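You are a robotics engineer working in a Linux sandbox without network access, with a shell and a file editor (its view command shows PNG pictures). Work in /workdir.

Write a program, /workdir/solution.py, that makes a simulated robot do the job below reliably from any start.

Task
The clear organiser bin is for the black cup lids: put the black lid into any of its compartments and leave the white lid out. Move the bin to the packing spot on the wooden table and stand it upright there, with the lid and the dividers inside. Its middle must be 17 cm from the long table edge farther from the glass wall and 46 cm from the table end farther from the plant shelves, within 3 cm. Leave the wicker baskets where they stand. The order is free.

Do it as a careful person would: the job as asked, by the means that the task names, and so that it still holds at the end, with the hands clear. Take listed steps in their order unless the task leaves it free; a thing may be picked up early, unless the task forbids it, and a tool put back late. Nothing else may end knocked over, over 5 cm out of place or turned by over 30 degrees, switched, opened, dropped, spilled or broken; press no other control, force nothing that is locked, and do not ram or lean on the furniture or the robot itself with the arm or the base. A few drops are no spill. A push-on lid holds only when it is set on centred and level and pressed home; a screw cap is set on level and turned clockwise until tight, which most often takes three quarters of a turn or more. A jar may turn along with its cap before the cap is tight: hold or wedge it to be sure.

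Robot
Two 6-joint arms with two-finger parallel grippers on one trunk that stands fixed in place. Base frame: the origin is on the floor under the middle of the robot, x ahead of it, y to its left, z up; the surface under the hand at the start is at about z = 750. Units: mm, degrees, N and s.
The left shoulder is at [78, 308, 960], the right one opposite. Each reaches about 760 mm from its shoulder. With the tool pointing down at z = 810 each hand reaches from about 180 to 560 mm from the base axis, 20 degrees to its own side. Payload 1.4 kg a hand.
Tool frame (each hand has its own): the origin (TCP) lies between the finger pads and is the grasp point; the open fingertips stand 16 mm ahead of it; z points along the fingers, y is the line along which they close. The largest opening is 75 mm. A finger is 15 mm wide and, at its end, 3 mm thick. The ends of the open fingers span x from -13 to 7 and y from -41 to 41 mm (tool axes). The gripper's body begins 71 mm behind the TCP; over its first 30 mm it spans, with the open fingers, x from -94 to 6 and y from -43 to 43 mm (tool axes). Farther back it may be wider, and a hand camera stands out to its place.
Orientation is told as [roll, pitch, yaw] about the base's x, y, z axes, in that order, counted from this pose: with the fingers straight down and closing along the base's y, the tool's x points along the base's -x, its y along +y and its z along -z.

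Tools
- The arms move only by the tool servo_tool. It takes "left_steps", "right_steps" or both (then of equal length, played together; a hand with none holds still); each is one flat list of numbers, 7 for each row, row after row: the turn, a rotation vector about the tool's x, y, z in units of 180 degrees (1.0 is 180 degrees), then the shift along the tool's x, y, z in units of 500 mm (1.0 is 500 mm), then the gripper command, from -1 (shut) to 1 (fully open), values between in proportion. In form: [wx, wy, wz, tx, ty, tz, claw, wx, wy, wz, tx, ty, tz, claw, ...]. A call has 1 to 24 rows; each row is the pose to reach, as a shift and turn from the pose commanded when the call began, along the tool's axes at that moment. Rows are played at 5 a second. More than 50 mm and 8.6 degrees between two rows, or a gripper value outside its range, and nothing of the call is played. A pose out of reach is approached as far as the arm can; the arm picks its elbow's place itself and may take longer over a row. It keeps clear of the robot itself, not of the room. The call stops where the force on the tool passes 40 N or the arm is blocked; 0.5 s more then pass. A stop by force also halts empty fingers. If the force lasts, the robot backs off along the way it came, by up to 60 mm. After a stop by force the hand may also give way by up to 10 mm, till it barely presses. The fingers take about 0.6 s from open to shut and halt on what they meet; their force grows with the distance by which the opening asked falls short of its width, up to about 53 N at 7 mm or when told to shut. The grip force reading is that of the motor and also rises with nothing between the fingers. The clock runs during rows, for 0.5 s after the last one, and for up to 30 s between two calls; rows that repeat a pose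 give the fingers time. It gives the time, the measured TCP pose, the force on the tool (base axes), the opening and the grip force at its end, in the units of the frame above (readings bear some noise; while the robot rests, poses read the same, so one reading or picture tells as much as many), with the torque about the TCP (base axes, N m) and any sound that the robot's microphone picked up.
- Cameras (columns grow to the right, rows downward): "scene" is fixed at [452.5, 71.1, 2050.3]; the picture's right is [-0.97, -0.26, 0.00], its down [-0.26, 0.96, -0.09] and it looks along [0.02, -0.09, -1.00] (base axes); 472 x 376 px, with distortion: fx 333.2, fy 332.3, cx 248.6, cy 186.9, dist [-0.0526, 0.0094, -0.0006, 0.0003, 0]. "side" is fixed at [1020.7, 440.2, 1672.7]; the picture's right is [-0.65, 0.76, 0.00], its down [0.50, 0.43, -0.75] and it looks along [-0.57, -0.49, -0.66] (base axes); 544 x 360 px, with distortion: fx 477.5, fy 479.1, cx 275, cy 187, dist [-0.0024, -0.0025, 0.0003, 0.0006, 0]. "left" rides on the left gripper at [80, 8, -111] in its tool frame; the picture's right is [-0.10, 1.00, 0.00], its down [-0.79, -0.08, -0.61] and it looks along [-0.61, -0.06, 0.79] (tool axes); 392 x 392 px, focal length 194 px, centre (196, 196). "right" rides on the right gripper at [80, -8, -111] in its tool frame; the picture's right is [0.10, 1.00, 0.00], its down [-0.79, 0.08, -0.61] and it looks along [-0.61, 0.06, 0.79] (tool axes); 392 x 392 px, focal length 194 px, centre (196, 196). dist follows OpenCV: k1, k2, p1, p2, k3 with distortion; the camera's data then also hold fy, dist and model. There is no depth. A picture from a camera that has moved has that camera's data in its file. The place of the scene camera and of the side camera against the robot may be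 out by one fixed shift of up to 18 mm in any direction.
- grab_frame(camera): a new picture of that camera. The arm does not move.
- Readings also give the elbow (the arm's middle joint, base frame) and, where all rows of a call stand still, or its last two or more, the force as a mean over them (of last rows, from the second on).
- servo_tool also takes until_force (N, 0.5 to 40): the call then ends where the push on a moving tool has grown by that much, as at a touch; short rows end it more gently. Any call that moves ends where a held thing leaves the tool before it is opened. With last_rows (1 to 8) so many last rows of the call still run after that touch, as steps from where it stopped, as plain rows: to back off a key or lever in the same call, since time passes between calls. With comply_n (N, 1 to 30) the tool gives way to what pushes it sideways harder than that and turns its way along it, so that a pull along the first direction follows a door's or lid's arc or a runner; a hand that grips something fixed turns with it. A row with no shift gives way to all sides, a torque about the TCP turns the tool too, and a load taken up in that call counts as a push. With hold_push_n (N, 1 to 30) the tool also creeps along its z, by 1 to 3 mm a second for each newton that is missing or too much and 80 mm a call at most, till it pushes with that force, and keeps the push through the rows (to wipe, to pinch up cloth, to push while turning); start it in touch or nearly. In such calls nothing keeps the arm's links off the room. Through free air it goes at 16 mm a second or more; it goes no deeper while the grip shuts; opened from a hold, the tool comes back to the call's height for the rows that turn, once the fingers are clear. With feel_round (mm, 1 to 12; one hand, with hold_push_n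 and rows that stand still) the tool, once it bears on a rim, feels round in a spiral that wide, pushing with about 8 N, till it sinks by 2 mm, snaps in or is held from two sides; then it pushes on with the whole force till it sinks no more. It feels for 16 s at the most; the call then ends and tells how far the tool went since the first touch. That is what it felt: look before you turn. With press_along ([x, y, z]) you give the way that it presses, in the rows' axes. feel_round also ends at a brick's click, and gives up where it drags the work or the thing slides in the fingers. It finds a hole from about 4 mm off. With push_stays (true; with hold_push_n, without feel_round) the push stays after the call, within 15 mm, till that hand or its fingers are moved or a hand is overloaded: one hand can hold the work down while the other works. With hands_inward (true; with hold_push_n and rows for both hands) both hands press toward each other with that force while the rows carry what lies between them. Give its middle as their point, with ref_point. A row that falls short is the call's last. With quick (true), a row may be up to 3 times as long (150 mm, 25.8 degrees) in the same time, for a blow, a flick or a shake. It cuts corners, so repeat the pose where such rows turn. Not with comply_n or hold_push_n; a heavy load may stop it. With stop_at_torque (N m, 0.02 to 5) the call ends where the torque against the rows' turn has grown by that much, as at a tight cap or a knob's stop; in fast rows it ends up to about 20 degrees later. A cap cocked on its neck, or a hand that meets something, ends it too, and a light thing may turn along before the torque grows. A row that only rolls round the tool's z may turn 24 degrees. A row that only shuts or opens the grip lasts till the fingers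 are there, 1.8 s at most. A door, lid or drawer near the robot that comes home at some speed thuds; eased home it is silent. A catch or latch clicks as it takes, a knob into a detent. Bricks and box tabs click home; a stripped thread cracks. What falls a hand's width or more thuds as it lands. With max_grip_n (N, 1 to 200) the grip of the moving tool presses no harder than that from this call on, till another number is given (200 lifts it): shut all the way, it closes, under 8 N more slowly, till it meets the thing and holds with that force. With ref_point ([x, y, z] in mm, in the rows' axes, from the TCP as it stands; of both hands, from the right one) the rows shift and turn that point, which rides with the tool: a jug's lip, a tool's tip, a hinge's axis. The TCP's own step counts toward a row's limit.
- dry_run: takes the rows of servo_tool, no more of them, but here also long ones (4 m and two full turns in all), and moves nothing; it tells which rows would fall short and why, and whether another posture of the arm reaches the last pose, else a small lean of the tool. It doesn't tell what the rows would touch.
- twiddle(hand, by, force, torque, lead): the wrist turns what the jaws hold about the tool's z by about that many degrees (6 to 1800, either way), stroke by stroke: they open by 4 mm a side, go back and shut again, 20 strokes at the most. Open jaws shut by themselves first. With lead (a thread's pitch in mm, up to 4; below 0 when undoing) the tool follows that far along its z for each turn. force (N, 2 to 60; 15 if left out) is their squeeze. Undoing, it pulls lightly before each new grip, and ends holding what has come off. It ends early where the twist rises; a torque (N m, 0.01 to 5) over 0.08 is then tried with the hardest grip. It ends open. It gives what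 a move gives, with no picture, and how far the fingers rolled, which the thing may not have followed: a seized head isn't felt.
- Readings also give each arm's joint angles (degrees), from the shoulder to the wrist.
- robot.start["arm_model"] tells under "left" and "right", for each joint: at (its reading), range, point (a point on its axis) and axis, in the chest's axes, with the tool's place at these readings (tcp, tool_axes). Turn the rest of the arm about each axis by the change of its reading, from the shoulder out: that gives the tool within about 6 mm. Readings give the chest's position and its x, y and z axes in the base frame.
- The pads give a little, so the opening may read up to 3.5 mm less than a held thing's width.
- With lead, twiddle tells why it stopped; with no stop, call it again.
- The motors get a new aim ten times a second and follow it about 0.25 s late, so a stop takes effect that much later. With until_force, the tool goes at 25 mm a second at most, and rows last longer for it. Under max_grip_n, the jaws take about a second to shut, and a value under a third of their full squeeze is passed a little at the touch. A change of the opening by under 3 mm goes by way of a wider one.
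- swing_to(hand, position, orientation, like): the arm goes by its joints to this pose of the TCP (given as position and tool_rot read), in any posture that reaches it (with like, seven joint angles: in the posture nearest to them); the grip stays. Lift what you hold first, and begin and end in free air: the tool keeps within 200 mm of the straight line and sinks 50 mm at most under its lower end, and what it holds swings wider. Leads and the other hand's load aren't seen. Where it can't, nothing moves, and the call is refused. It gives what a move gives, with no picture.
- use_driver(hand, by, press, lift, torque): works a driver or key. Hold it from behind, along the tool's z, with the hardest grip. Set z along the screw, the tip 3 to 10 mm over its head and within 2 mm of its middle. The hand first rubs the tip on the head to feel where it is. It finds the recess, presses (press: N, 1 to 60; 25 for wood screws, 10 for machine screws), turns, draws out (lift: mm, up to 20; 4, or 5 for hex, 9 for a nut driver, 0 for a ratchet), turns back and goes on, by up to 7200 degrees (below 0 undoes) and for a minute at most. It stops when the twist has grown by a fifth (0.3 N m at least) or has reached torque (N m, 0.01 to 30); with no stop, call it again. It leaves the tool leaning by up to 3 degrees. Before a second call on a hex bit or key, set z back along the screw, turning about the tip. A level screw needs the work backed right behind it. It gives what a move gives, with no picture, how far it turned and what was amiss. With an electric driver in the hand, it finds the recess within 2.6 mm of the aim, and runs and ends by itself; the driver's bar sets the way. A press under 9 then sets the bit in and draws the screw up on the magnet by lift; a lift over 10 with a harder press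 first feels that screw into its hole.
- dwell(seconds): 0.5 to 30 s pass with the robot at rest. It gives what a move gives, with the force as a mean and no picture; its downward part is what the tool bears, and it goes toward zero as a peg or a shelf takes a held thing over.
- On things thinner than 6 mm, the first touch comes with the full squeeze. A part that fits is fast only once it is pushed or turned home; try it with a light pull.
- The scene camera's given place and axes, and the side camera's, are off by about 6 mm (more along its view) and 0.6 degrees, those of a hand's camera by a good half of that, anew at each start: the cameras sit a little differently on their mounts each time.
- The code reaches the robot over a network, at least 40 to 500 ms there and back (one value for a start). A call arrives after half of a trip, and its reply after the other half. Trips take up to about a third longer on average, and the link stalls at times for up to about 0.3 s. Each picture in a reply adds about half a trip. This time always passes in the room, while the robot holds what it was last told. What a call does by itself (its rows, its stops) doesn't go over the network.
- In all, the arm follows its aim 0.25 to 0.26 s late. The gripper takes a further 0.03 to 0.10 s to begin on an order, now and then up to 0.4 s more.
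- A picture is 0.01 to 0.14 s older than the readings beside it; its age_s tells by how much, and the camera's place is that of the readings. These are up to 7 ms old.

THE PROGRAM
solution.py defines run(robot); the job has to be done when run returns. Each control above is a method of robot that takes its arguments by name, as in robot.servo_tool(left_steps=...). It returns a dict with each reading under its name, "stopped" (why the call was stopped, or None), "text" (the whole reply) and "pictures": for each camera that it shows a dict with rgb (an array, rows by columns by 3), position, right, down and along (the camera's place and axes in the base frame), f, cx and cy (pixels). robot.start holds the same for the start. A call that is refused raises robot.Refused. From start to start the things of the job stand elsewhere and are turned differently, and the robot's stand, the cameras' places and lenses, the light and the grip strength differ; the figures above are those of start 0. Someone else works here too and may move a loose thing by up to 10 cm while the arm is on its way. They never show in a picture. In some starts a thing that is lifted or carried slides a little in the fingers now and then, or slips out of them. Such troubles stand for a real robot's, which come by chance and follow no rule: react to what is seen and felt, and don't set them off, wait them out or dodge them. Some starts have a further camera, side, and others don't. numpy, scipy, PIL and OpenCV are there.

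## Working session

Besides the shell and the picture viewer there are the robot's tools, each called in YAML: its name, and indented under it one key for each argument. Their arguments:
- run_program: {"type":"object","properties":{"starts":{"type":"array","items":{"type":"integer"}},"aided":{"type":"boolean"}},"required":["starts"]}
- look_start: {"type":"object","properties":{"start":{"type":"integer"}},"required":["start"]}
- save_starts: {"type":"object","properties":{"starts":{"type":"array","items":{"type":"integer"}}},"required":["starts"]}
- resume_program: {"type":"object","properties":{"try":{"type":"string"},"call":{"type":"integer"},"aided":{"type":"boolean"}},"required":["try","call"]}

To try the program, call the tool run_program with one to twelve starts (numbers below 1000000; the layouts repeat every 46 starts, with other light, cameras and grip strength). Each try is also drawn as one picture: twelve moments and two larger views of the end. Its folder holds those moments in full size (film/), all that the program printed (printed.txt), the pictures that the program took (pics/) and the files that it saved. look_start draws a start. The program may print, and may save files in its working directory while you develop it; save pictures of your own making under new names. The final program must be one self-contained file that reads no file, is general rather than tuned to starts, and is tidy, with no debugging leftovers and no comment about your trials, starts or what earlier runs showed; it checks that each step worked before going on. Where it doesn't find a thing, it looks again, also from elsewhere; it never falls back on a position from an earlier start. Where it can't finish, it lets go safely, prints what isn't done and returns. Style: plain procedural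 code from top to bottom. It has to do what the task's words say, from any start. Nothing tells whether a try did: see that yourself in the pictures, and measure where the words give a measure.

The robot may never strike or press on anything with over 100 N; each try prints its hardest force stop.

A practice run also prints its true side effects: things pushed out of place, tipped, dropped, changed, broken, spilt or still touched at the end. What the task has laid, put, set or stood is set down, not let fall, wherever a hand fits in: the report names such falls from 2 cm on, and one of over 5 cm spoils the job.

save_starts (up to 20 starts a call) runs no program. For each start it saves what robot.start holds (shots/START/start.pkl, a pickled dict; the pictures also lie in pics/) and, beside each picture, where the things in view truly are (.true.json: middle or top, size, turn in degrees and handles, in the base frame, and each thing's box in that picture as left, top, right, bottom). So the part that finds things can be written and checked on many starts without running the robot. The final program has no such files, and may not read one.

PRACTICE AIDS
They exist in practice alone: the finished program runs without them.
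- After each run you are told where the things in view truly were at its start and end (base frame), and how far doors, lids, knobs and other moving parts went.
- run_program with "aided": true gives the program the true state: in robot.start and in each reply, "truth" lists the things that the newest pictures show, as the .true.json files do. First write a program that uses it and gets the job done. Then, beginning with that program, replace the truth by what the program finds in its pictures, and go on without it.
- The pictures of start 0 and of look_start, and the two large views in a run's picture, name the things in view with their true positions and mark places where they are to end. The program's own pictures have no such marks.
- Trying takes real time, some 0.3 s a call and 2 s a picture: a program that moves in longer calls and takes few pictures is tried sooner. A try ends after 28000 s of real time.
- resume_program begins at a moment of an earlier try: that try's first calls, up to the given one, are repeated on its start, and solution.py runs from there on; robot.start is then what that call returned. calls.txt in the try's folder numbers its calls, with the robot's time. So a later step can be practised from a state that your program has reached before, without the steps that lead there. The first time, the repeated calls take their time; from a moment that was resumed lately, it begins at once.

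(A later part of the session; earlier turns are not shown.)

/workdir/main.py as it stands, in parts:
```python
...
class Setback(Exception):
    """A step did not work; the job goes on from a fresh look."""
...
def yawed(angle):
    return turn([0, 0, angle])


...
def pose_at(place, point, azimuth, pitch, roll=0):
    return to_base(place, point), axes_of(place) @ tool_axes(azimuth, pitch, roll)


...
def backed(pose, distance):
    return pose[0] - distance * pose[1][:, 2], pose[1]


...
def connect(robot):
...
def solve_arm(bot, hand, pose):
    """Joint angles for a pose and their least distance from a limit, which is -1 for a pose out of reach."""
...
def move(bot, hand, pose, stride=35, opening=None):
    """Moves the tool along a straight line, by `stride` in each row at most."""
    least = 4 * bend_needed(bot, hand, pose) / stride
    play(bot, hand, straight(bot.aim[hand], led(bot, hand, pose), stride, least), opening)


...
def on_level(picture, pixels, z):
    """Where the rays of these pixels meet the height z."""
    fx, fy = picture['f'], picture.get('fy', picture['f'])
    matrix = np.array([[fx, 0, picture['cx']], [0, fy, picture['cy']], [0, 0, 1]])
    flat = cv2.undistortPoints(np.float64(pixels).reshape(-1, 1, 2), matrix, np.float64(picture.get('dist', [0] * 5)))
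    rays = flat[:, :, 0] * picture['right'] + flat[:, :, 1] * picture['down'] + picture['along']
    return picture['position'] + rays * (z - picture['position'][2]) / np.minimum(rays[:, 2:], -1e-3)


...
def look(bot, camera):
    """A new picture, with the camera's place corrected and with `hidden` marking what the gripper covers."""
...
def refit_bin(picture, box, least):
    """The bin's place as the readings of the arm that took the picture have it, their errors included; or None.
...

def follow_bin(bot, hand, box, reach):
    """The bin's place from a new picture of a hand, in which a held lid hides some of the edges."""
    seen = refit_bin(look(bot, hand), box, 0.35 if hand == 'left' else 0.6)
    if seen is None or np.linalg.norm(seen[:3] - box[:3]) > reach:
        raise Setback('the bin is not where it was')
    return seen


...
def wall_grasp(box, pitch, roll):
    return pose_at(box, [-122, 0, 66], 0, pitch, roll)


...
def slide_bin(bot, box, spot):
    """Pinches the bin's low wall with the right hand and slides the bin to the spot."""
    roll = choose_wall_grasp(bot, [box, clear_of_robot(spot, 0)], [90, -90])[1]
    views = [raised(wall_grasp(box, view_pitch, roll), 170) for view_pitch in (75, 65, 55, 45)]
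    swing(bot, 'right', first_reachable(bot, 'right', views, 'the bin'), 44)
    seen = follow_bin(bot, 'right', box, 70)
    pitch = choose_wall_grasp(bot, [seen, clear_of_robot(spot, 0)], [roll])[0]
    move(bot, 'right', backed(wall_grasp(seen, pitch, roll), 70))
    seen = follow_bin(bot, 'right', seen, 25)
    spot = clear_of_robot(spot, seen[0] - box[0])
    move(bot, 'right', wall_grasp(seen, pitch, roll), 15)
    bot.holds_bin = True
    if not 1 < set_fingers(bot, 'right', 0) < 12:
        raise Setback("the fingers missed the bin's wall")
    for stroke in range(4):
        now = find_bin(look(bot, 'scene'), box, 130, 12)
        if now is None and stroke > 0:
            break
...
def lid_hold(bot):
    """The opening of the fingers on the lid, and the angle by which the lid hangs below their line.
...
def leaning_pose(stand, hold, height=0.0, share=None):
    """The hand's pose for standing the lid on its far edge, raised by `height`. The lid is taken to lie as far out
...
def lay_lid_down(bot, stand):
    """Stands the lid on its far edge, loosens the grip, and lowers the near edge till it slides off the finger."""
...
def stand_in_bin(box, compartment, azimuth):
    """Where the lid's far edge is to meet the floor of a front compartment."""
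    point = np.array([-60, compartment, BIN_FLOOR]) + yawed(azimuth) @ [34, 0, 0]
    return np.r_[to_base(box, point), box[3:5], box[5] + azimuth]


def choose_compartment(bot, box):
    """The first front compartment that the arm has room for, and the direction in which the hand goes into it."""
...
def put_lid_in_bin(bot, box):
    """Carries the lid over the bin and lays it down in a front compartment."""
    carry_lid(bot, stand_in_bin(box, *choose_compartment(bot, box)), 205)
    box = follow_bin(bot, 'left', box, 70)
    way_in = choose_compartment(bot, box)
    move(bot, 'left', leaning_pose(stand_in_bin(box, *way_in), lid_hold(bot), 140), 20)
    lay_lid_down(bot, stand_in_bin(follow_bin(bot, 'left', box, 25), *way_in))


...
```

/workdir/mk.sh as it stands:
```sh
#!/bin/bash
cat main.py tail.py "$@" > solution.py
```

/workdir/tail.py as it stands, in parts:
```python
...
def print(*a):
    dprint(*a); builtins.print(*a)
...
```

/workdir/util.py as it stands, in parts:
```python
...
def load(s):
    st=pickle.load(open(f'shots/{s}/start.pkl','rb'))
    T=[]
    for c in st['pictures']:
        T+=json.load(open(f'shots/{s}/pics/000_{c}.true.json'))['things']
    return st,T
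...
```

run_program:
  starts: [599,604,607,627,630,642,645,650,653,673,676,688]
  aided: true

```text
start 599: the program ran to its end; ended at 172 s after 99 calls; force stops 0; side effects: none; picture: runs/067_start599/film.png
truly, at the start (base frame, mm): cup lid middle [283.0, 523.0, 863.0], turned -45.0 degrees; clear organiser bin middle [598.0, 76.0, 838.0], turned -45.0 degrees; wooden table top [474.0, 474.0, 750.0], turned -45.0 degrees; large basket lid middle [283.0, 636.0, 849.0], turned -45.0 degrees; large lidded basket middle [283.0, 636.0, 797.0], turned -45.0 degrees; cup lid middle [110.0, 484.0, 759.0], turned -45.0 degrees; short divider middle [639.0, 32.0, 818.0], turned 45.0 degrees; long divider middle [595.0, 73.0, 818.0], turned -45.0 degrees
truly, at the end (base frame, mm): cup lid middle [324.0, 136.0, 763.0], turned -106.0 degrees; clear organiser bin middle [456.0, 99.0, 838.0], turned -46.0 degrees; wooden table top [474.0, 474.0, 750.0], turned -45.0 degrees; cup lid middle [110.0, 484.0, 759.0], turned -45.0 degrees; large basket lid middle [283.0, 636.0, 849.0], turned -45.0 degrees; large lidded basket middle [283.0, 636.0, 797.0], turned -45.0 degrees
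Done: the bin stands on its spot with the black lid in it.

start 604: the program ran to its end; ended at 268 s after 162 calls; force stops 0; side effects: none; picture: runs/067_start604/film.png
truly, at the start (base frame, mm): cup lid middle [246.0, 557.0, 863.0], turned -45.0 degrees; clear organiser bin middle [510.0, 74.0, 838.0], turned -45.0 degrees; wooden table top [438.0, 509.0, 750.0], turned -45.0 degrees; large basket lid middle [247.0, 672.0, 849.0], turned -45.0 degrees; large lidded basket middle [247.0, 672.0, 797.0], turned -45.0 degrees; cup lid middle [-62.0, 602.0, 759.0], turned -45.0 degrees; short divider middle [551.0, 30.0, 818.0], turned 45.0 degrees; long divider middle [506.0, 71.0, 818.0], turned -45.0 degrees; short divider middle [466.0, 115.0, 818.0], turned 45.0 degrees
truly, at the end (base frame, mm): cup lid middle [296.0, 173.0, 763.0], turned -99.0 degrees; clear organiser bin middle [419.0, 137.0, 838.0], turned -46.0 degrees; wooden table top [438.0, 509.0, 750.0], turned -45.0 degrees; cup lid middle [-62.0, 602.0, 759.0], turned -45.0 degrees; large basket lid middle [247.0, 672.0, 849.0], turned -45.0 degrees; large lidded basket middle [247.0, 672.0, 797.0], turned -45.0 degrees
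Setback: the bin is not where it was
Setback: the bin is not where it was
Setback: the bin is not where it was
Done: the bin stands on its spot with the black lid in it.

start 607: the program ran to its end; ended at 174 s after 102 calls; force stops 0; side effects: none; picture: runs/067_start607/film.png
truly, at the start (base frame, mm): cup lid middle [212.0, 594.0, 863.0], turned -45.0 degrees; clear organiser bin middle [587.0, 8.0, 838.0], turned -45.0 degrees; wooden table top [403.0, 544.0, 750.0], turned -45.0 degrees; short divider middle [544.0, 49.0, 818.0], turned 45.0 degrees; long divider middle [584.0, 4.0, 818.0], turned -45.0 degrees; short divider middle [629.0, -36.0, 818.0], turned 45.0 degrees; large basket lid middle [212.0, 707.0, 849.0], turned -45.0 degrees
truly, at the end (base frame, mm): cup lid middle [334.0, 131.0, 763.0], turned -112.0 degrees; clear organiser bin middle [386.0, 174.0, 838.0], turned -51.0 degrees; wooden table top [403.0, 544.0, 750.0], turned -45.0 degrees; cup lid middle [28.0, 566.0, 759.0], turned -45.0 degrees; large basket lid middle [212.0, 707.0, 849.0], turned -45.0 degrees; large lidded basket middle [212.0, 707.0, 797.0], turned -45.0 degrees
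Done: the bin stands on its spot with the black lid in it.

start 627: the program ran to its end; ended at 173 s after 120 calls; force stops 0; side effects: none; picture: runs/067_start627/film.png
truly, at the start (base frame, mm): cup lid middle [177.0, 559.0, 863.0], turned -45.0 degrees; clear organiser bin middle [571.0, 29.0, 838.0], turned -45.0 degrees; wooden table top [368.0, 509.0, 750.0], turned -45.0 degrees; short divider middle [527.0, 70.0, 818.0], turned 45.0 degrees; long divider middle [567.0, 25.0, 818.0], turned -45.0 degrees; short divider middle [612.0, -15.0, 818.0], turned 45.0 degrees; large basket lid middle [177.0, 672.0, 849.0], turned -45.0 degrees; cup lid middle [25.0, 498.0, 759.0], turned -45.0 degrees; large lidded basket middle [177.0, 672.0, 797.0], turned -45.0 degrees
truly, at the end (base frame, mm): cup lid middle [285.0, 129.0, 763.0], turned -120.0 degrees; clear organiser bin middle [349.0, 145.0, 838.0], turned -73.0 degrees; wooden table top [368.0, 509.0, 750.0], turned -45.0 degrees; cup lid middle [25.0, 498.0, 759.0], turned -45.0 degrees; large basket lid middle [177.0, 672.0, 849.0], turned -45.0 degrees; large lidded basket middle [177.0, 672.0, 797.0], turned -45.0 degrees
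Done: the bin stands on its spot with the black lid in it.

start 630: the program ran to its end; ended at 153 s after 100 calls; force stops 0; side effects: none; picture: runs/067_start630/film.png
truly, at the start (base frame, mm): cup lid middle [247.0, 488.0, 863.0], turned -45.0 degrees; clear organiser bin middle [541.0, 122.0, 838.0], turned -45.0 degrees; wooden table top [438.0, 438.0, 750.0], turned -45.0 degrees; large basket lid middle [247.0, 601.0, 849.0], turned -45.0 degrees; large lidded basket middle [247.0, 601.0, 797.0], turned -45.0 degrees; cup lid middle [56.0, 467.0, 759.0], turned -45.0 degrees; medium basket lid middle [163.0, 1039.0, 844.0], turned -45.0 degrees; small lidded basket middle [157.0, 1045.0, 888.0], turned -39.0 degrees; small basket lid middle [157.0, 1045.0, 933.0], turned -39.0 degrees; short divider middle [582.0, 78.0, 818.0], turned 45.0 degrees; medium lidded basket middle [163.0, 1039.0, 795.0], turned -45.0 degrees; long divider middle [537.0, 119.0, 818.0], turned -45.0 degrees
truly, at the end (base frame, mm): cup lid middle [294.0, 102.0, 763.0], turned -101.0 degrees; clear organiser bin middle [423.0, 65.0, 838.0], turned -46.0 degrees; wooden table top [438.0, 438.0, 750.0], turned -45.0 degrees; cup lid middle [56.0, 467.0, 759.0], turned -45.0 degrees; large basket lid middle [248.0, 602.0, 849.0], turned -45.0 degrees; large lidded basket middle [248.0, 601.0, 797.0], turned -45.0 degrees
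Done: the bin stands on its spot with the black lid in it.

start 642: the program ran to its end; ended at 173 s after 99 calls; force stops 0; side effects: none; picture: runs/067_start642/film.png
truly, at the start (base frame, mm): cup lid middle [247.0, 488.0, 863.0], turned -45.0 degrees; clear organiser bin middle [571.0, -103.0, 838.0], turned -45.0 degrees; wooden table top [438.0, 438.0, 750.0], turned -45.0 degrees; large basket lid middle [247.0, 601.0, 849.0], turned -45.0 degrees; large lidded basket middle [247.0, 601.0, 797.0], turned -45.0 degrees; cup lid middle [105.0, 419.0, 759.0], turned -45.0 degrees; long divider middle [567.0, -106.0, 818.0], turned -45.0 degrees; short divider middle [612.0, -146.0, 818.0], turned 45.0 degrees; short divider middle [527.0, -62.0, 818.0], turned 45.0 degrees
truly, at the end (base frame, mm): cup lid middle [290.0, 123.0, 763.0], turned -96.0 degrees; clear organiser bin middle [425.0, 68.0, 838.0], turned -49.0 degrees; wooden table top [438.0, 438.0, 750.0], turned -45.0 degrees; cup lid middle [105.0, 419.0, 759.0], turned -45.0 degrees; large basket lid middle [247.0, 602.0, 849.0], turned -45.0 degrees; paper cup middle [-375.0, 799.0, 805.0], turned -35.0 degrees; large lidded basket middle [247.0, 601.0, 797.0], turned -45.0 degrees
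Done: the bin stands on its spot with the black lid in it.

start 645: the program ran to its end; ended at 166 s after 101 calls; force stops 0; side effects: none; picture: runs/067_start645/film.png
truly, at the start (base frame, mm): cup lid middle [283.0, 523.0, 863.0], turned -45.0 degrees; clear organiser bin middle [598.0, 76.0, 838.0], turned -45.0 degrees; wooden table top [474.0, 474.0, 750.0], turned -45.0 degrees; large basket lid middle [283.0, 636.0, 849.0], turned -45.0 degrees; large lidded basket middle [283.0, 636.0, 797.0], turned -45.0 degrees; cup lid middle [110.0, 484.0, 759.0], turned -45.0 degrees; short divider middle [639.0, 32.0, 818.0], turned 45.0 degrees; long divider middle [595.0, 73.0, 818.0], turned -45.0 degrees
truly, at the end (base frame, mm): cup lid middle [317.0, 146.0, 763.0], turned -93.0 degrees; clear organiser bin middle [453.0, 103.0, 838.0], turned -46.0 degrees; wooden table top [474.0, 474.0, 750.0], turned -45.0 degrees; cup lid middle [110.0, 484.0, 759.0], turned -45.0 degrees; large basket lid middle [283.0, 636.0, 849.0], turned -45.0 degrees; paper cup middle [-339.0, 834.0, 805.0], turned -35.0 degrees; large lidded basket middle [283.0, 636.0, 797.0], turned -45.0 degrees
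Done: the bin stands on its spot with the black lid in it.

start 650: the program ran to its end; ended at 156 s after 103 calls; force stops 0; side effects: none; picture: runs/067_start650/film.png
truly, at the start (base frame, mm): cup lid middle [246.0, 557.0, 863.0], turned -45.0 degrees; clear organiser bin middle [510.0, 74.0, 838.0], turned -45.0 degrees; wooden table top [438.0, 509.0, 750.0], turned -45.0 degrees; large basket lid middle [247.0, 672.0, 849.0], turned -45.0 degrees; large lidded basket middle [247.0, 672.0, 797.0], turned -45.0 degrees; cup lid middle [-62.0, 602.0, 759.0], turned -45.0 degrees; short divider middle [551.0, 30.0, 818.0], turned 45.0 degrees; long divider middle [506.0, 71.0, 818.0], turned -45.0 degrees; short divider middle [466.0, 115.0, 818.0], turned 45.0 degrees
truly, at the end (base frame, mm): cup lid middle [297.0, 172.0, 763.0], turned -97.0 degrees; clear organiser bin middle [421.0, 136.0, 838.0], turned -47.0 degrees; wooden table top [438.0, 509.0, 750.0], turned -45.0 degrees; cup lid middle [-62.0, 602.0, 759.0], turned -45.0 degrees; large basket lid middle [247.0, 672.0, 849.0], turned -45.0 degrees; large lidded basket middle [247.0, 672.0, 797.0], turned -45.0 degrees
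Done: the bin stands on its spot with the black lid in it.

start 653: the program ran to its end; ended at 182 s after 115 calls; force stops 0; side effects: none; picture: runs/067_start653/film.png
truly, at the start (base frame, mm): cup lid middle [212.0, 594.0, 863.0], turned -45.0 degrees; clear organiser bin middle [587.0, 8.0, 838.0], turned -45.0 degrees; wooden table top [403.0, 544.0, 750.0], turned -45.0 degrees; short divider middle [544.0, 49.0, 818.0], turned 45.0 degrees; long divider middle [584.0, 4.0, 818.0], turned -45.0 degrees; short divider middle [629.0, -36.0, 818.0], turned 45.0 degrees; large basket lid middle [212.0, 707.0, 849.0], turned -45.0 degrees
truly, at the end (base frame, mm): cup lid middle [328.0, 143.0, 763.0], turned -118.0 degrees; clear organiser bin middle [387.0, 175.0, 838.0], turned -60.0 degrees; wooden table top [403.0, 544.0, 750.0], turned -45.0 degrees; cup lid middle [28.0, 566.0, 759.0], turned -45.0 degrees; large basket lid middle [212.0, 707.0, 849.0], turned -45.0 degrees; large lidded basket middle [212.0, 707.0, 797.0], turned -45.0 degrees
Setback: the lid is not where it was
Done: the bin stands on its spot with the black lid in it.

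start 673: the program ran to its end; ended at 205 s after 117 calls; force stops 0; side effects: none; picture: runs/067_start673/film.png
truly, at the start (base frame, mm): cup lid middle [177.0, 559.0, 863.0], turned -45.0 degrees; clear organiser bin middle [571.0, 29.0, 838.0], turned -45.0 degrees; wooden table top [368.0, 509.0, 750.0], turned -45.0 degrees; short divider middle [527.0, 70.0, 818.0], turned 45.0 degrees; long divider middle [567.0, 25.0, 818.0], turned -45.0 degrees; short divider middle [612.0, -15.0, 818.0], turned 45.0 degrees; large basket lid middle [177.0, 672.0, 849.0], turned -45.0 degrees; cup lid middle [25.0, 498.0, 759.0], turned -45.0 degrees; large lidded basket middle [177.0, 672.0, 797.0], turned -45.0 degrees
truly, at the end (base frame, mm): cup lid middle [288.0, 126.0, 763.0], turned -124.0 degrees; clear organiser bin middle [350.0, 147.0, 838.0], turned -73.0 degrees; wooden table top [368.0, 509.0, 750.0], turned -45.0 degrees; cup lid middle [25.0, 498.0, 759.0], turned -45.0 degrees; large basket lid middle [177.0, 677.0, 849.0], turned -44.0 degrees; large lidded basket middle [177.0, 672.0, 797.0], turned -45.0 degrees
Setback: the lid is not where it was
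Done: the bin stands on its spot with the black lid in it.

start 676: the program ran to its end; ended at 149 s after 94 calls; force stops 0; side effects: none; picture: runs/067_start676/film.png
truly, at the start (base frame, mm): cup lid middle [247.0, 488.0, 863.0], turned -45.0 degrees; clear organiser bin middle [541.0, 122.0, 838.0], turned -45.0 degrees; wooden table top [438.0, 438.0, 750.0], turned -45.0 degrees; large basket lid middle [247.0, 601.0, 849.0], turned -45.0 degrees; large lidded basket middle [247.0, 601.0, 797.0], turned -45.0 degrees; cup lid middle [56.0, 467.0, 759.0], turned -45.0 degrees; medium basket lid middle [163.0, 1039.0, 844.0], turned -45.0 degrees; small lidded basket middle [157.0, 1045.0, 888.0], turned -39.0 degrees; short divider middle [582.0, 78.0, 818.0], turned 45.0 degrees; small basket lid middle [157.0, 1045.0, 933.0], turned -39.0 degrees; medium lidded basket middle [163.0, 1039.0, 795.0], turned -45.0 degrees; long divider middle [537.0, 119.0, 818.0], turned -45.0 degrees
truly, at the end (base frame, mm): cup lid middle [290.0, 112.0, 763.0], turned -83.0 degrees; clear organiser bin middle [429.0, 70.0, 838.0], turned -45.0 degrees; wooden table top [438.0, 438.0, 750.0], turned -45.0 degrees; cup lid middle [56.0, 467.0, 759.0], turned -45.0 degrees; large basket lid middle [248.0, 601.0, 849.0], turned -45.0 degrees; large lidded basket middle [248.0, 601.0, 797.0], turned -45.0 degrees; paper cup middle [-375.0, 799.0, 805.0], turned -35.0 degrees
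Done: the bin stands on its spot with the black lid in it.

start 688: the program ran to its end; ended at 192 s after 114 calls; force stops 0; side effects: none; picture: runs/067_start688/film.png
truly, at the start (base frame, mm): cup lid middle [247.0, 488.0, 863.0], turned -45.0 degrees; clear organiser bin middle [571.0, -103.0, 838.0], turned -45.0 degrees; wooden table top [438.0, 438.0, 750.0], turned -45.0 degrees; large basket lid middle [247.0, 601.0, 849.0], turned -45.0 degrees; large lidded basket middle [247.0, 601.0, 797.0], turned -45.0 degrees; cup lid middle [105.0, 419.0, 759.0], turned -45.0 degrees; long divider middle [567.0, -106.0, 818.0], turned -45.0 degrees; short divider middle [612.0, -146.0, 818.0], turned 45.0 degrees; short divider middle [527.0, -62.0, 818.0], turned 45.0 degrees
truly, at the end (base frame, mm): cup lid middle [283.0, 122.0, 763.0], turned -86.0 degrees; clear organiser bin middle [422.0, 71.0, 838.0], turned -48.0 degrees; wooden table top [438.0, 438.0, 750.0], turned -45.0 degrees; cup lid middle [105.0, 419.0, 759.0], turned -45.0 degrees; large basket lid middle [247.0, 601.0, 849.0], turned -45.0 degrees; large lidded basket middle [247.0, 601.0, 797.0], turned -45.0 degrees
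Setback: the lid is not where it was
Done: the bin stands on its spot with the black lid in it.
```

```bash
cd /workdir && grep -n -B7 "bin is not where" runs/067_start604/log.txt | grep -v -e shift -e '- *err' | sed -e 's/np.float64//g' -e 's/  */ /g' | cut -c1-150; grep -n "fit_bin" runs/067_start604/log.txt | tail -4
```

```text
133- TRUE black [298.0, 166.0, 1014.0] yaw -103.0 tilt 39 [968.0, 1061.0]
134- 80 fit_bin [396.7 130.1 747.1 -6.2 0.8 48.3]
135- 81 choose_compartment (128, -20)
136- 82 127s move left 4 p [247.4, 183.6, 956.7] F [-1.0, -0.2, 2.2] open 15.2 27.0 q [ 66 -7 129 58 141 8] 
138- TRUE black [282.0, 188.0, 946.0] yaw -94.0 tilt 42 [895.0, 996.0]
139- 83 fit_bin [409.4 108.3 755. -7.7 -0.3 45.5]
140:Setback: the bin is not where it was
--
169- TRUE black [298.0, 164.0, 1017.0] yaw -103.0 tilt 39 [970.0, 1064.0]
170- 102 fit_bin [395.6 133.6 746.3 -6. 0.8 48.5]
171- 103 choose_compartment (128, -20)
172-104 164s move left 4 p [244.4, 185.9, 956.0] F [0.0, -0.7, 0.9] open 15.1 26.2 q [ 67 -7 130 59 141 8] 
174- TRUE black [279.0, 191.0, 945.0] yaw -94.0 tilt 42 [894.0, 995.0]
175- 105 fit_bin [409. 108.2 754.7 -7.8 -0.3 45.5]
176:Setback: the bin is not where it was
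--
205- TRUE black [300.0, 163.0, 1016.0] yaw -103.0 tilt 40 [968.0, 1064.0]
206- 124 fit_bin [395.2 133.9 746.1 -5.8 1. 48.2]
207- 125 choose_compartment (128, -20)
208-126 199s move left 4 p [245.8, 186.5, 957.6] F [0.0, 2.2, 0.6] open 15.1 26.0 q [ 66 -7 130 58 141 8] 
210- TRUE black [281.0, 192.0, 946.0] yaw -93.0 tilt 43 [894.0, 997.0]
211- 127 fit_bin [409.4 108.4 755.4 -7.9 -0.2 45.7]
212:Setback: the bin is not where it was
228:    137 fit_bin [404.4 136.3 751.1   0.   -0.   42.8]
242:    146 fit_bin [397.2 129.4 747.3  -6.    0.8  47.8]
247:    149 fit_bin [408.7 108.3 754.   -7.7  -0.2  45.5]
269:    162 fit_bin [402.4 135.5 751.    0.    0.   43.2]
```

```bash
cd /workdir && python - <<'E'
s=open('main.py').read()
def rep(a,b):
    global s
    assert s.count(a)==1,a; s=s.replace(a,b)
rep('''def follow_bin(bot, hand, box, reach):
    """The bin's place from a new picture of a hand, in which a held lid hides some of the edges."""
    seen = refit_bin(look(bot, hand), box, 0.35 if hand == 'left' else 0.6)
    if seen is None or np.linalg.norm(seen[:3] - box[:3]) > reach:
        raise Setback('the bin is not where it was')
    return seen
''','''def follow_bin(bot, hand, box):
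    """The bin's place from a new picture of a hand, in which a held lid hides some of the edges."""
    seen = refit_bin(look(bot, hand), box, 0.35 if hand == 'left' else 0.6)
    if seen is None or np.linalg.norm(seen[:3] - box[:3]) > 70:
        raise Setback('the bin is not where it was')
    return seen


def close_in_on_bin(bot, hand, box, pose_for, stride):
    """Moves the hand to pose_for(box) till a new look bears out the bin's place, and gives that place."""
    for _ in range(3):
        move(bot, hand, pose_for(box), stride)
        before, box = box, follow_bin(bot, hand, box)
        if np.linalg.norm(box[:3] - before[:3]) < 25:
            return box
    raise Setback('no two looks agree on where the bin is')
''')
rep("    seen = follow_bin(bot, 'right', box, 70)\n","    seen = follow_bin(bot, 'right', box)\n")
rep('''    move(bot, 'right', backed(wall_grasp(seen, pitch, roll), 70))
    seen = follow_bin(bot, 'right', seen, 25)
''','''    seen = close_in_on_bin(bot, 'right', seen, lambda place: backed(wall_grasp(place, pitch, roll), 70), 35)
''')
rep('''    box = follow_bin(bot, 'left', box, 70)
    way_in = choose_compartment(bot, box)
    move(bot, 'left', leaning_pose(stand_in_bin(box, *way_in), lid_hold(bot), 140), 20)
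    lay_lid_down(bot, stand_in_bin(follow_bin(bot, 'left', box, 25), *way_in))
''','''    box = follow_bin(bot, 'left', box)
    way, hold = choose_compartment(bot, box), lid_hold(bot)
    box = close_in_on_bin(bot, 'left', box, lambda place: leaning_pose(stand_in_bin(place, *way), hold, 140), 20)
    lay_lid_down(bot, stand_in_bin(box, *way))
''')
open('main.py','w').write(s)
E
grep -n "follow_bin" main.py; awk 'length>120' main.py; ./mk.sh
```

```text
550:def follow_bin(bot, hand, box):
562:        before, box = box, follow_bin(bot, hand, box)
724:    seen = follow_bin(bot, 'right', box)
1025:    box = follow_bin(bot, 'left', box)
```

run_program:
  starts: [604,582,696,742,600,601,602,603,605,606,608,609]
  aided: true

```text
start 604: the program ran to its end; ended at 160 s after 98 calls; force stops 0; side effects: none; picture: runs/068_start604/film.png
truly, at the start (base frame, mm): cup lid middle [246.0, 557.0, 863.0], turned -45.0 degrees; clear organiser bin middle [510.0, 74.0, 838.0], turned -45.0 degrees; wooden table top [438.0, 509.0, 750.0], turned -45.0 degrees; large basket lid middle [247.0, 672.0, 849.0], turned -45.0 degrees; large lidded basket middle [247.0, 672.0, 797.0], turned -45.0 degrees; cup lid middle [-62.0, 602.0, 759.0], turned -45.0 degrees; short divider middle [551.0, 30.0, 818.0], turned 45.0 degrees; long divider middle [506.0, 71.0, 818.0], turned -45.0 degrees; short divider middle [466.0, 115.0, 818.0], turned 45.0 degrees
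truly, at the end (base frame, mm): cup lid middle [296.0, 172.0, 763.0], turned -101.0 degrees; clear organiser bin middle [421.0, 137.0, 838.0], turned -47.0 degrees; wooden table top [438.0, 509.0, 750.0], turned -45.0 degrees; cup lid middle [-62.0, 602.0, 759.0], turned -45.0 degrees; large basket lid middle [247.0, 672.0, 849.0], turned -45.0 degrees; large lidded basket middle [247.0, 672.0, 797.0], turned -45.0 degrees
Done: the bin stands on its spot with the black lid in it.

start 582: the program ran to its end; ended at 177 s after 101 calls; force stops 0; side effects: none; picture: runs/068_start582/film.png
truly, at the start (base frame, mm): cup lid middle [620.0, 220.0, 863.0], turned -90.0 degrees; clear organiser bin middle [706.0, -271.0, 838.0], turned -90.0 degrees; wooden table top [720.0, 50.0, 750.0], turned -90.0 degrees; cup lid middle [470.0, 432.0, 759.0], turned -90.0 degrees; large basket lid middle [700.0, 300.0, 849.0], turned -90.0 degrees; long divider middle [701.0, -271.0, 818.0], turned -90.0 degrees; short divider middle [704.0, -331.0, 818.0], turned 0.0 degrees; large lidded basket middle [700.0, 300.0, 797.0], turned -90.0 degrees; short divider middle [704.0, -211.0, 818.0], turned 0.0 degrees
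truly, at the end (base frame, mm): cup lid middle [381.0, -73.0, 763.0], turned -106.0 degrees; clear organiser bin middle [447.0, -198.0, 838.0], turned -91.0 degrees; wooden table top [720.0, 50.0, 750.0], turned -90.0 degrees; cup lid middle [470.0, 432.0, 759.0], turned -90.0 degrees; paper cup middle [400.0, 880.0, 805.0], turned -80.0 degrees
Done: the bin stands on its spot with the black lid in it.

start 696: the program ran to its end; ended at 149 s after 96 calls; force stops 0; side effects: none; picture: runs/068_start696/film.png
truly, at the start (base frame, mm): cup lid middle [248.0, 558.0, 863.0], turned -45.0 degrees; clear organiser bin middle [510.0, 74.0, 838.0], turned -45.0 degrees; wooden table top [438.0, 509.0, 750.0], turned -45.0 degrees; large basket lid middle [247.0, 672.0, 849.0], turned -45.0 degrees; large lidded basket middle [247.0, 672.0, 797.0], turned -45.0 degrees; cup lid middle [-62.0, 602.0, 759.0], turned -45.0 degrees; short divider middle [551.0, 30.0, 818.0], turned 45.0 degrees; long divider middle [506.0, 71.0, 818.0], turned -45.0 degrees; short divider middle [466.0, 115.0, 818.0], turned 45.0 degrees
truly, at the end (base frame, mm): cup lid middle [293.0, 177.0, 763.0], turned -98.0 degrees; clear organiser bin middle [419.0, 137.0, 838.0], turned -47.0 degrees; wooden table top [438.0, 509.0, 750.0], turned -45.0 degrees; cup lid middle [-62.0, 602.0, 759.0], turned -45.0 degrees; large basket lid middle [247.0, 671.0, 849.0], turned -45.0 degrees; large lidded basket middle [247.0, 672.0, 797.0], turned -45.0 degrees
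Done: the bin stands on its spot with the black lid in it.

start 742: the program ran to its end; ended at 194 s after 103 calls; force stops 0; side effects: none; picture: runs/068_start742/film.png
truly, at the start (base frame, mm): cup lid middle [248.0, 559.0, 863.0], turned -45.0 degrees; clear organiser bin middle [510.0, 74.0, 838.0], turned -45.0 degrees; wooden table top [438.0, 509.0, 750.0], turned -45.0 degrees; large basket lid middle [247.0, 672.0, 849.0], turned -45.0 degrees; large lidded basket middle [247.0, 672.0, 797.0], turned -45.0 degrees; cup lid middle [-62.0, 602.0, 759.0], turned -45.0 degrees; short divider middle [551.0, 30.0, 818.0], turned 45.0 degrees; long divider middle [506.0, 71.0, 818.0], turned -45.0 degrees; short divider middle [466.0, 115.0, 818.0], turned 45.0 degrees
truly, at the end (base frame, mm): cup lid middle [294.0, 170.0, 763.0], turned -100.0 degrees; clear organiser bin middle [417.0, 134.0, 838.0], turned -47.0 degrees; wooden table top [438.0, 509.0, 750.0], turned -45.0 degrees; large basket lid middle [247.0, 672.0, 849.0], turned -45.0 degrees; large lidded basket middle [247.0, 672.0, 797.0], turned -45.0 degrees
Done: the bin stands on its spot with the black lid in it.

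start 600: the program ran to its end; ended at 177 s after 99 calls; force stops 0; side effects: none; picture: runs/068_start600/film.png
truly, at the start (base frame, mm): cup lid middle [570.0, 220.0, 863.0], turned -90.0 degrees; clear organiser bin middle [620.0, -140.0, 838.0], turned -90.0 degrees; wooden table top [670.0, 50.0, 750.0], turned -90.0 degrees; cup lid middle [469.0, 470.0, 759.0], turned -90.0 degrees; large basket lid middle [650.0, 300.0, 849.0], turned -90.0 degrees; short divider middle [618.0, -200.0, 818.0], turned 0.0 degrees; large lidded basket middle [650.0, 300.0, 797.0], turned -90.0 degrees; long divider middle [615.0, -140.0, 818.0], turned -90.0 degrees; short divider middle [618.0, -80.0, 818.0], turned 0.0 degrees
truly, at the end (base frame, mm): cup lid middle [331.0, -73.0, 763.0], turned -108.0 degrees; clear organiser bin middle [400.0, -199.0, 838.0], turned -89.0 degrees; wooden table top [670.0, 50.0, 750.0], turned -90.0 degrees; cup lid middle [469.0, 470.0, 759.0], turned -90.0 degrees; paper cup middle [350.0, 880.0, 805.0], turned -80.0 degrees
Done: the bin stands on its spot with the black lid in it.

start 601: the program ran to its end; ended at 216 s after 121 calls; force stops 0; side effects: none; picture: runs/068_start601/film.png
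truly, at the start (base frame, mm): cup lid middle [620.0, 170.0, 863.0], turned -90.0 degrees; clear organiser bin middle [524.0, -177.0, 838.0], turned -90.0 degrees; wooden table top [720.0, 0.0, 750.0], turned -90.0 degrees; short divider middle [522.0, -237.0, 818.0], turned 0.0 degrees; long divider middle [519.0, -177.0, 818.0], turned -90.0 degrees; short divider middle [522.0, -117.0, 818.0], turned 0.0 degrees; cup lid middle [470.0, 557.0, 759.0], turned -90.0 degrees; large basket lid middle [700.0, 250.0, 849.0], turned -90.0 degrees; large lidded basket middle [700.0, 250.0, 797.0], turned -90.0 degrees
truly, at the end (base frame, mm): cup lid middle [381.0, -125.0, 763.0], turned -101.0 degrees; clear organiser bin middle [451.0, -253.0, 838.0], turned -89.0 degrees; wooden table top [720.0, 0.0, 750.0], turned -90.0 degrees
Setback: the lid is not where it was
Done: the bin stands on its spot with the black lid in it.

start 602: the program ran to its end; ended at 175 s after 111 calls; force stops 0; side effects: none; picture: runs/068_start602/film.png
truly, at the start (base frame, mm): cup lid middle [570.0, 270.0, 863.0], turned -90.0 degrees; clear organiser bin middle [629.0, -243.0, 838.0], turned -90.0 degrees; wooden table top [670.0, 100.0, 750.0], turned -90.0 degrees; cup lid middle [420.0, 343.0, 759.0], turned -90.0 degrees; short divider middle [627.0, -303.0, 818.0], turned 0.0 degrees; long divider middle [624.0, -243.0, 818.0], turned -90.0 degrees; large basket lid middle [650.0, 350.0, 849.0], turned -90.0 degrees; short divider middle [627.0, -183.0, 818.0], turned 0.0 degrees; large lidded basket middle [650.0, 350.0, 797.0], turned -90.0 degrees
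truly, at the end (base frame, mm): cup lid middle [333.0, -21.0, 763.0], turned -109.0 degrees; clear organiser bin middle [400.0, -151.0, 838.0], turned -91.0 degrees; wooden table top [670.0, 100.0, 750.0], turned -90.0 degrees
Setback: the lid is not where it was
Done: the bin stands on its spot with the black lid in it.

start 603: the program ran to its end; ended at 149 s after 96 calls; force stops 0; side effects: none; picture: runs/068_start603/film.png
truly, at the start (base frame, mm): cup lid middle [620.0, 170.0, 863.0], turned -90.0 degrees; clear organiser bin middle [492.0, -169.0, 838.0], turned -90.0 degrees; wooden table top [720.0, 0.0, 750.0], turned -90.0 degrees; short divider middle [490.0, -229.0, 818.0], turned 0.0 degrees; cup lid middle [470.0, 383.0, 759.0], turned -90.0 degrees; long divider middle [487.0, -169.0, 818.0], turned -90.0 degrees; short divider middle [490.0, -109.0, 818.0], turned 0.0 degrees; large basket lid middle [700.0, 250.0, 849.0], turned -90.0 degrees; large lidded basket middle [700.0, 250.0, 797.0], turned -90.0 degrees
truly, at the end (base frame, mm): cup lid middle [375.0, -122.0, 763.0], turned -108.0 degrees; clear organiser bin middle [448.0, -251.0, 838.0], turned -88.0 degrees; wooden table top [720.0, 0.0, 750.0], turned -90.0 degrees; paper cup middle [400.0, 830.0, 805.0], turned -80.0 degrees
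Done: the bin stands on its spot with the black lid in it.

start 605: the program ran to its end; ended at 160 s after 103 calls; force stops 0; side effects: none; picture: runs/068_start605/film.png
truly, at the start (base frame, mm): cup lid middle [520.0, 220.0, 863.0], turned -90.0 degrees; clear organiser bin middle [550.0, -150.0, 838.0], turned -90.0 degrees; short divider middle [548.0, -210.0, 818.0], turned 0.0 degrees; large basket lid middle [600.0, 300.0, 849.0], turned -90.0 degrees; cup lid middle [330.0, 470.0, 759.0], turned -90.0 degrees; long divider middle [545.0, -150.0, 818.0], turned -90.0 degrees; large lidded basket middle [600.0, 300.0, 797.0], turned -90.0 degrees; short divider middle [548.0, -90.0, 818.0], turned 0.0 degrees
truly, at the end (base frame, mm): cup lid middle [282.0, -81.0, 763.0], turned -100.0 degrees; clear organiser bin middle [351.0, -198.0, 838.0], turned -89.0 degrees; wooden table top [620.0, 50.0, 750.0], turned -90.0 degrees; cup lid middle [330.0, 470.0, 759.0], turned -90.0 degrees; paper cup middle [300.0, 880.0, 805.0], turned -80.0 degrees
Done: the bin stands on its spot with the black lid in it.

start 606: the program ran to its end; ended at 217 s after 128 calls; force stops 0; side effects: none; picture: runs/068_start606/film.png
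truly, at the start (base frame, mm): cup lid middle [620.0, 220.0, 863.0], turned -90.0 degrees; clear organiser bin middle [642.0, -361.0, 838.0], turned -90.0 degrees; wooden table top [720.0, 50.0, 750.0], turned -90.0 degrees; cup lid middle [470.0, 328.0, 759.0], turned -90.0 degrees; short divider middle [640.0, -301.0, 818.0], turned 0.0 degrees; long divider middle [637.0, -361.0, 818.0], turned -90.0 degrees; short divider middle [640.0, -421.0, 818.0], turned 0.0 degrees; large basket lid middle [700.0, 300.0, 849.0], turned -90.0 degrees; large lidded basket middle [700.0, 300.0, 797.0], turned -90.0 degrees
truly, at the end (base frame, mm): cup lid middle [384.0, -67.0, 763.0], turned -111.0 degrees; clear organiser bin middle [449.0, -200.0, 838.0], turned -92.0 degrees; wooden table top [720.0, 50.0, 750.0], turned -90.0 degrees
Setback: the lid is not where it was
Setback: a pose is out of reach of the left hand
Done: the bin stands on its spot with the black lid in it.

start 608: the program ran to its end; ended at 179 s after 96 calls; force stops 0; side effects: none; picture: runs/068_start608/film.png
truly, at the start (base frame, mm): cup lid middle [620.0, 220.0, 863.0], turned -90.0 degrees; clear organiser bin middle [603.0, -89.0, 838.0], turned -90.0 degrees; wooden table top [720.0, 50.0, 750.0], turned -90.0 degrees; short divider middle [601.0, -149.0, 818.0], turned 0.0 degrees; long divider middle [598.0, -89.0, 818.0], turned -90.0 degrees; large basket lid middle [700.0, 300.0, 849.0], turned -90.0 degrees; large lidded basket middle [700.0, 300.0, 797.0], turned -90.0 degrees; cup lid middle [470.0, 617.0, 759.0], turned -90.0 degrees; short divider middle [601.0, -29.0, 818.0], turned 0.0 degrees
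truly, at the end (base frame, mm): cup lid middle [379.0, -72.0, 763.0], turned -124.0 degrees; clear organiser bin middle [449.0, -202.0, 838.0], turned -89.0 degrees; wooden table top [720.0, 50.0, 750.0], turned -90.0 degrees; cup lid middle [470.0, 617.0, 759.0], turned -90.0 degrees
Done: the bin stands on its spot with the black lid in it.

start 609: the program ran to its end; ended at 175 s after 111 calls; force stops 0; side effects: none; picture: runs/068_start609/film.png
truly, at the start (base frame, mm): cup lid middle [570.0, 170.0, 863.0], turned -90.0 degrees; clear organiser bin middle [648.0, -368.0, 838.0], turned -90.0 degrees; wooden table top [670.0, 0.0, 750.0], turned -90.0 degrees; cup lid middle [420.0, 270.0, 759.0], turned -90.0 degrees; large basket lid middle [650.0, 250.0, 849.0], turned -90.0 degrees; short divider middle [646.0, -308.0, 818.0], turned 0.0 degrees; long divider middle [643.0, -368.0, 818.0], turned -90.0 degrees; large lidded basket middle [650.0, 250.0, 797.0], turned -90.0 degrees; short divider middle [646.0, -428.0, 818.0], turned 0.0 degrees
truly, at the end (base frame, mm): cup lid middle [336.0, -121.0, 763.0], turned -127.0 degrees; clear organiser bin middle [402.0, -252.0, 838.0], turned -90.0 degrees; wooden table top [670.0, 0.0, 750.0], turned -90.0 degrees; short divider middle [400.0, -312.0, 818.0], turned 0.0 degrees
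Setback: the lid is not where it was
Done: the bin stands on its spot with the black lid in it.
```

```bash
cd /workdir && n=$(grep -n "out of reach" runs/068_start606/log.txt | tail -1 | cut -d: -f1); sed -n "$((n-22)),$((n+32))p" runs/068_start606/log.txt | grep -v -e shift -e '^ *err' | sed -e 's/np.float64//g' -e 's/  */ /g' | cut -c1-130; grep -c "out of reach of" runs/0[4-6]*/log.txt | grep -v ":0"
```

```text
 TRUE black [670.0, 207.0, 863.0] yaw -89.0 tilt 0 [853.0, 872.0]
 39 fit_lid None
Setback: the lid is not where it was
 40 reach a place above the things [ 644.8 225.4 1000. ] pitch 53 az 1
 41 73s move left 5 p [644.7, 225.6, 996.3] F [6.9, -2.4, 0.5] open 0.0 40.3 q [ 14 45 49 50 99 -82] 
 42 79s swing left 24 p [138.1, 592.0, 1017.8] F [0.1, -0.5, -1.4] open 74.9 0.1 q [-75 3 92 70 90 0] 
 43 swing_to left [ 0. 1.9 -2.2]
 TRUE black [695.0, 200.0, 863.0] yaw -89.0 tilt 0 [853.0, 872.0]
 44 fit_bin [ 431.1 -215.1 749.9 -0. 0. -1.4]
 44 find_lid [674.3 179.5 853. 0. 0. -0.1]
 45 reach a view of the lid [594.3 179.6 991.6] pitch 60 az -0
 46 88s swing left 24 p [591.9, 179.5, 993.0] F [-11.8, 4.6, -4.7] open 74.9 0.1 q [ 20 41 52 58 99 -72] 
 47 find_lid [698.4 207.5 840. 0. 0. -0.1]
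 47 fit_lid [700. 206.4 836.3 2.5 2.1 -0.1]
 47 find_cover_edge ((108.0), (-3.0952903978950053))
 48 91s swing left 4 p [641.8, 206.5, 910.1] F [-11.6, 3.0, -2.3] open 0.0 37.1 q [ 16 55 46 52 98 -80] 
 49 fit_lid [701.3 202.7 839.7 3.1 2.7 -3.1]
Setback: a pose is out of reach of the left hand
 50 reach a place above the things [ 641.8 206.5 1000. ] pitch 52 az -1
 51 94s move left 4 p [642.1, 206.3, 991.8] F [11.1, -2.7, 1.1] open 0.0 37.4 q [ 16 45 51 48 99 -80] 
 52 99s swing left 24 p [139.1, 592.3, 1019.1] F [1.6, 4.4, 2.2] open 74.6 0.0 q [-75 3 92 70 90 0] 
 53 swing_to left [ 0.9 2.6 -1. ]
 54 fit_bin [ 431.2 -215.2 750. -0. 0. -1.4]
 54 find_lid [674.3 179.5 853. 0. 0. -0.1]
 55 reach a view of the lid [594.3 179.6 991.6] pitch 60 az -0
 56 109s swing left 24 p [591.1, 180.1, 992.1] F [-11.5, 5.4, -4.8] open 74.6 0.0 q [ 20 42 52 58 100 -72] 
 57 find_lid [698.4 207.5 840. 0. 0. -0.1]
 57 fit_lid [700.9 207.3 835.9 2.4 2.1 -0.1]
 57 find_cover_edge ((108.0), (-3.0952903821432787))
 58 112s swing left 5 p [651.5, 232.1, 910.5] F [-3.1, 0.9, 1.8] open 0.3 36.6 q [ 8 50 54 49 82 -108] 
 59 fit_lid [699.3 197.9 837.6 2.9 1.9 -3.1]
 60 115s move left 6 p [670.4, 210.4, 885.1] F [-9.3, 2.0, -1.4] open 0.3 37.3 q [ 10 59 45 50 83 -107] 
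 61 116s move left 3 p [676.7, 210.8, 878.2] F [-8.1, 1.3, 0.8] open 0.3 37.0 q [ 10 58 48 45 83 -107] 
 62 120s move left 15 p [627.6, 237.6, 878.2] F [8.3, -1.7, 0.5] open 0.3 36.9 q [ 8 43 77 32 82 -109] 
 63 122s move left 6 p [618.5, 237.0, 904.7] F [0.2, -0.2, -2.5] open 0.3 36.9 q [ 8 41 71 42 82 -109] 
 64 reach a view of the lid [571.1 223.3 982. ] pitch 62 az 2
 65 124s swing left 5 p [570.7, 223.6, 974.3] F [-1.4, 0.8, -2.6] open 74.8 0.0 q [ 16 33 70 51 98 -80] 
 TRUE black [649.0, 225.0, 863.0] yaw -90.0 tilt 0 [853.0, 872.0]
 66 find_lid [646.4 231.6 840. 0. 0. -0.1]
runs/047_start415/log.txt:11
runs/065_start557/log.txt:1
runs/068_start606/log.txt:1
```

```bash
cd /workdir && python - <<'E'
import pickle,numpy as np
import main as m
from types import SimpleNamespace
st=pickle.load(open('shots/557/start.pkl','rb'))
bot=m.connect(SimpleNamespace(start=st))
def press(lid,az,along,h,pitch):
    tip = m.yawed(az) @ [along, 0, m.LID_HEIGHT + h]
    return m.backed(m.pose_at(lid, tip, az, pitch, 90), m.FINGERTIP)
for lid in ([701,203,839,3.1,2.7,-3.1],[688,189,835,1,3.4,1.2],[708,177,833,0,3,1],[725,180,835,1,3,0],[730,160,835,1,3,0],[730,270,835,1,3,0],[710,130,835,1,3,0]):
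    lid=np.array(lid,float); print(lid[:3])
    for pitch in (60,50,42):
        print('  ',pitch,[(az,[int(m.solve_arm(bot,'left',press(lid,az,al,h,pitch))[1]) for al,h in ((-24,12),(-24,-5),(-10,0),(-84,-5))]) for az in (-25,-15,0,25)])
E
```

```text
[701. 203. 839.]
   60 [(-25, [10, 10, 7, 8]), (-15, [17, 21, 2, 20]), (0, [-1, 7, -1, 38]), (25, [-1, -1, -1, -1])]
   50 [(-25, [11, 11, 11, 9]), (-15, [21, 21, 21, 20]), (0, [36, 36, 33, 37]), (25, [-1, -1, -1, 34])]
   42 [(-25, [12, 12, 12, 10]), (-15, [21, 21, 21, 21]), (0, [35, 35, 34, 36]), (25, [21, 24, 14, 48])]
[688. 189. 835.]
   60 [(-25, [17, 17, 17, 16]), (-15, [23, 27, 13, 28]), (0, [-1, 10, -1, 45]), (25, [-1, -1, -1, -1])]
   50 [(-25, [18, 18, 18, 16]), (-15, [28, 28, 28, 28]), (0, [39, 42, 34, 44]), (25, [-1, -1, -1, 25])]
   42 [(-25, [18, 18, 19, 17]), (-15, [28, 28, 28, 28]), (0, [41, 41, 41, 43]), (25, [11, 16, 1, 40])]
[708. 177. 833.]
   60 [(-25, [8, 15, -1, 16]), (-15, [-1, 8, -1, 28]), (0, [-1, -1, -1, 39]), (25, [-1, -1, -1, -1])]
   50 [(-25, [18, 18, 19, 17]), (-15, [28, 28, 28, 28]), (0, [27, 31, 19, 45]), (25, [-1, -1, -1, 2])]
   42 [(-25, [19, 19, 20, 18]), (-15, [28, 28, 28, 28]), (0, [42, 42, 40, 44]), (25, [-1, -1, -1, 28])]
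[725. 180. 835.]
   60 [(-25, [-1, -1, -1, 14]), (-15, [-1, -1, -1, 26]), (0, [-1, -1, -1, 30]), (25, [-1, -1, -1, -1])]
   50 [(-25, [16, 16, 17, 15]), (-15, [26, 26, 21, 26]), (0, [14, 19, -1, 43]), (25, [-1, -1, -1, -1])]
   42 [(-25, [17, 17, 18, 16]), (-15, [26, 26, 26, 26]), (0, [38, 40, 32, 41]), (25, [-1, -1, -1, 19])]
[730. 160. 835.]
   60 [(-25, [-1, -1, -1, 16]), (-15, [-1, -1, -1, 28]), (0, [-1, -1, -1, 21]), (25, [-1, -1, -1, -1])]
   50 [(-25, [18, 18, 16, 17]), (-15, [22, 26, 10, 28]), (0, [-1, 2, -1, 44]), (25, [-1, -1, -1, -1])]
   42 [(-25, [19, 19, 19, 18]), (-15, [28, 28, 28, 28]), (0, [31, 33, 23, 43]), (25, [-1, -1, -1, -1])]
[730. 270. 835.]
   60 [(-25, [-1, -1, -1, 5]), (-15, [-1, -1, -1, 17]), (0, [-1, -1, -1, 35]), (25, [-1, -1, -1, -1])]
   50 [(-25, [8, 8, 9, 6]), (-15, [19, 19, 19, 18]), (0, [29, 32, 20, 34]), (25, [-1, -1, -1, 28])]
   42 [(-25, [10, 10, 10, 7]), (-15, [19, 19, 20, 18]), (0, [33, 33, 33, 34]), (25, [7, 13, -1, 44])]
[710. 130. 835.]
   60 [(-25, [-1, -1, -1, 20]), (-15, [-1, -1, -1, 31]), (0, [-1, -1, -1, 26]), (25, [-1, -1, -1, -1])]
   50 [(-25, [21, 21, 21, 20]), (-15, [30, 31, 21, 31]), (0, [8, 14, -1, 48]), (25, [-1, -1, -1, -1])]
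   42 [(-25, [22, 22, 22, 21]), (-15, [31, 31, 30, 31]), (0, [35, 37, 29, 46]), (25, [-1, -1, -1, -1])]
```

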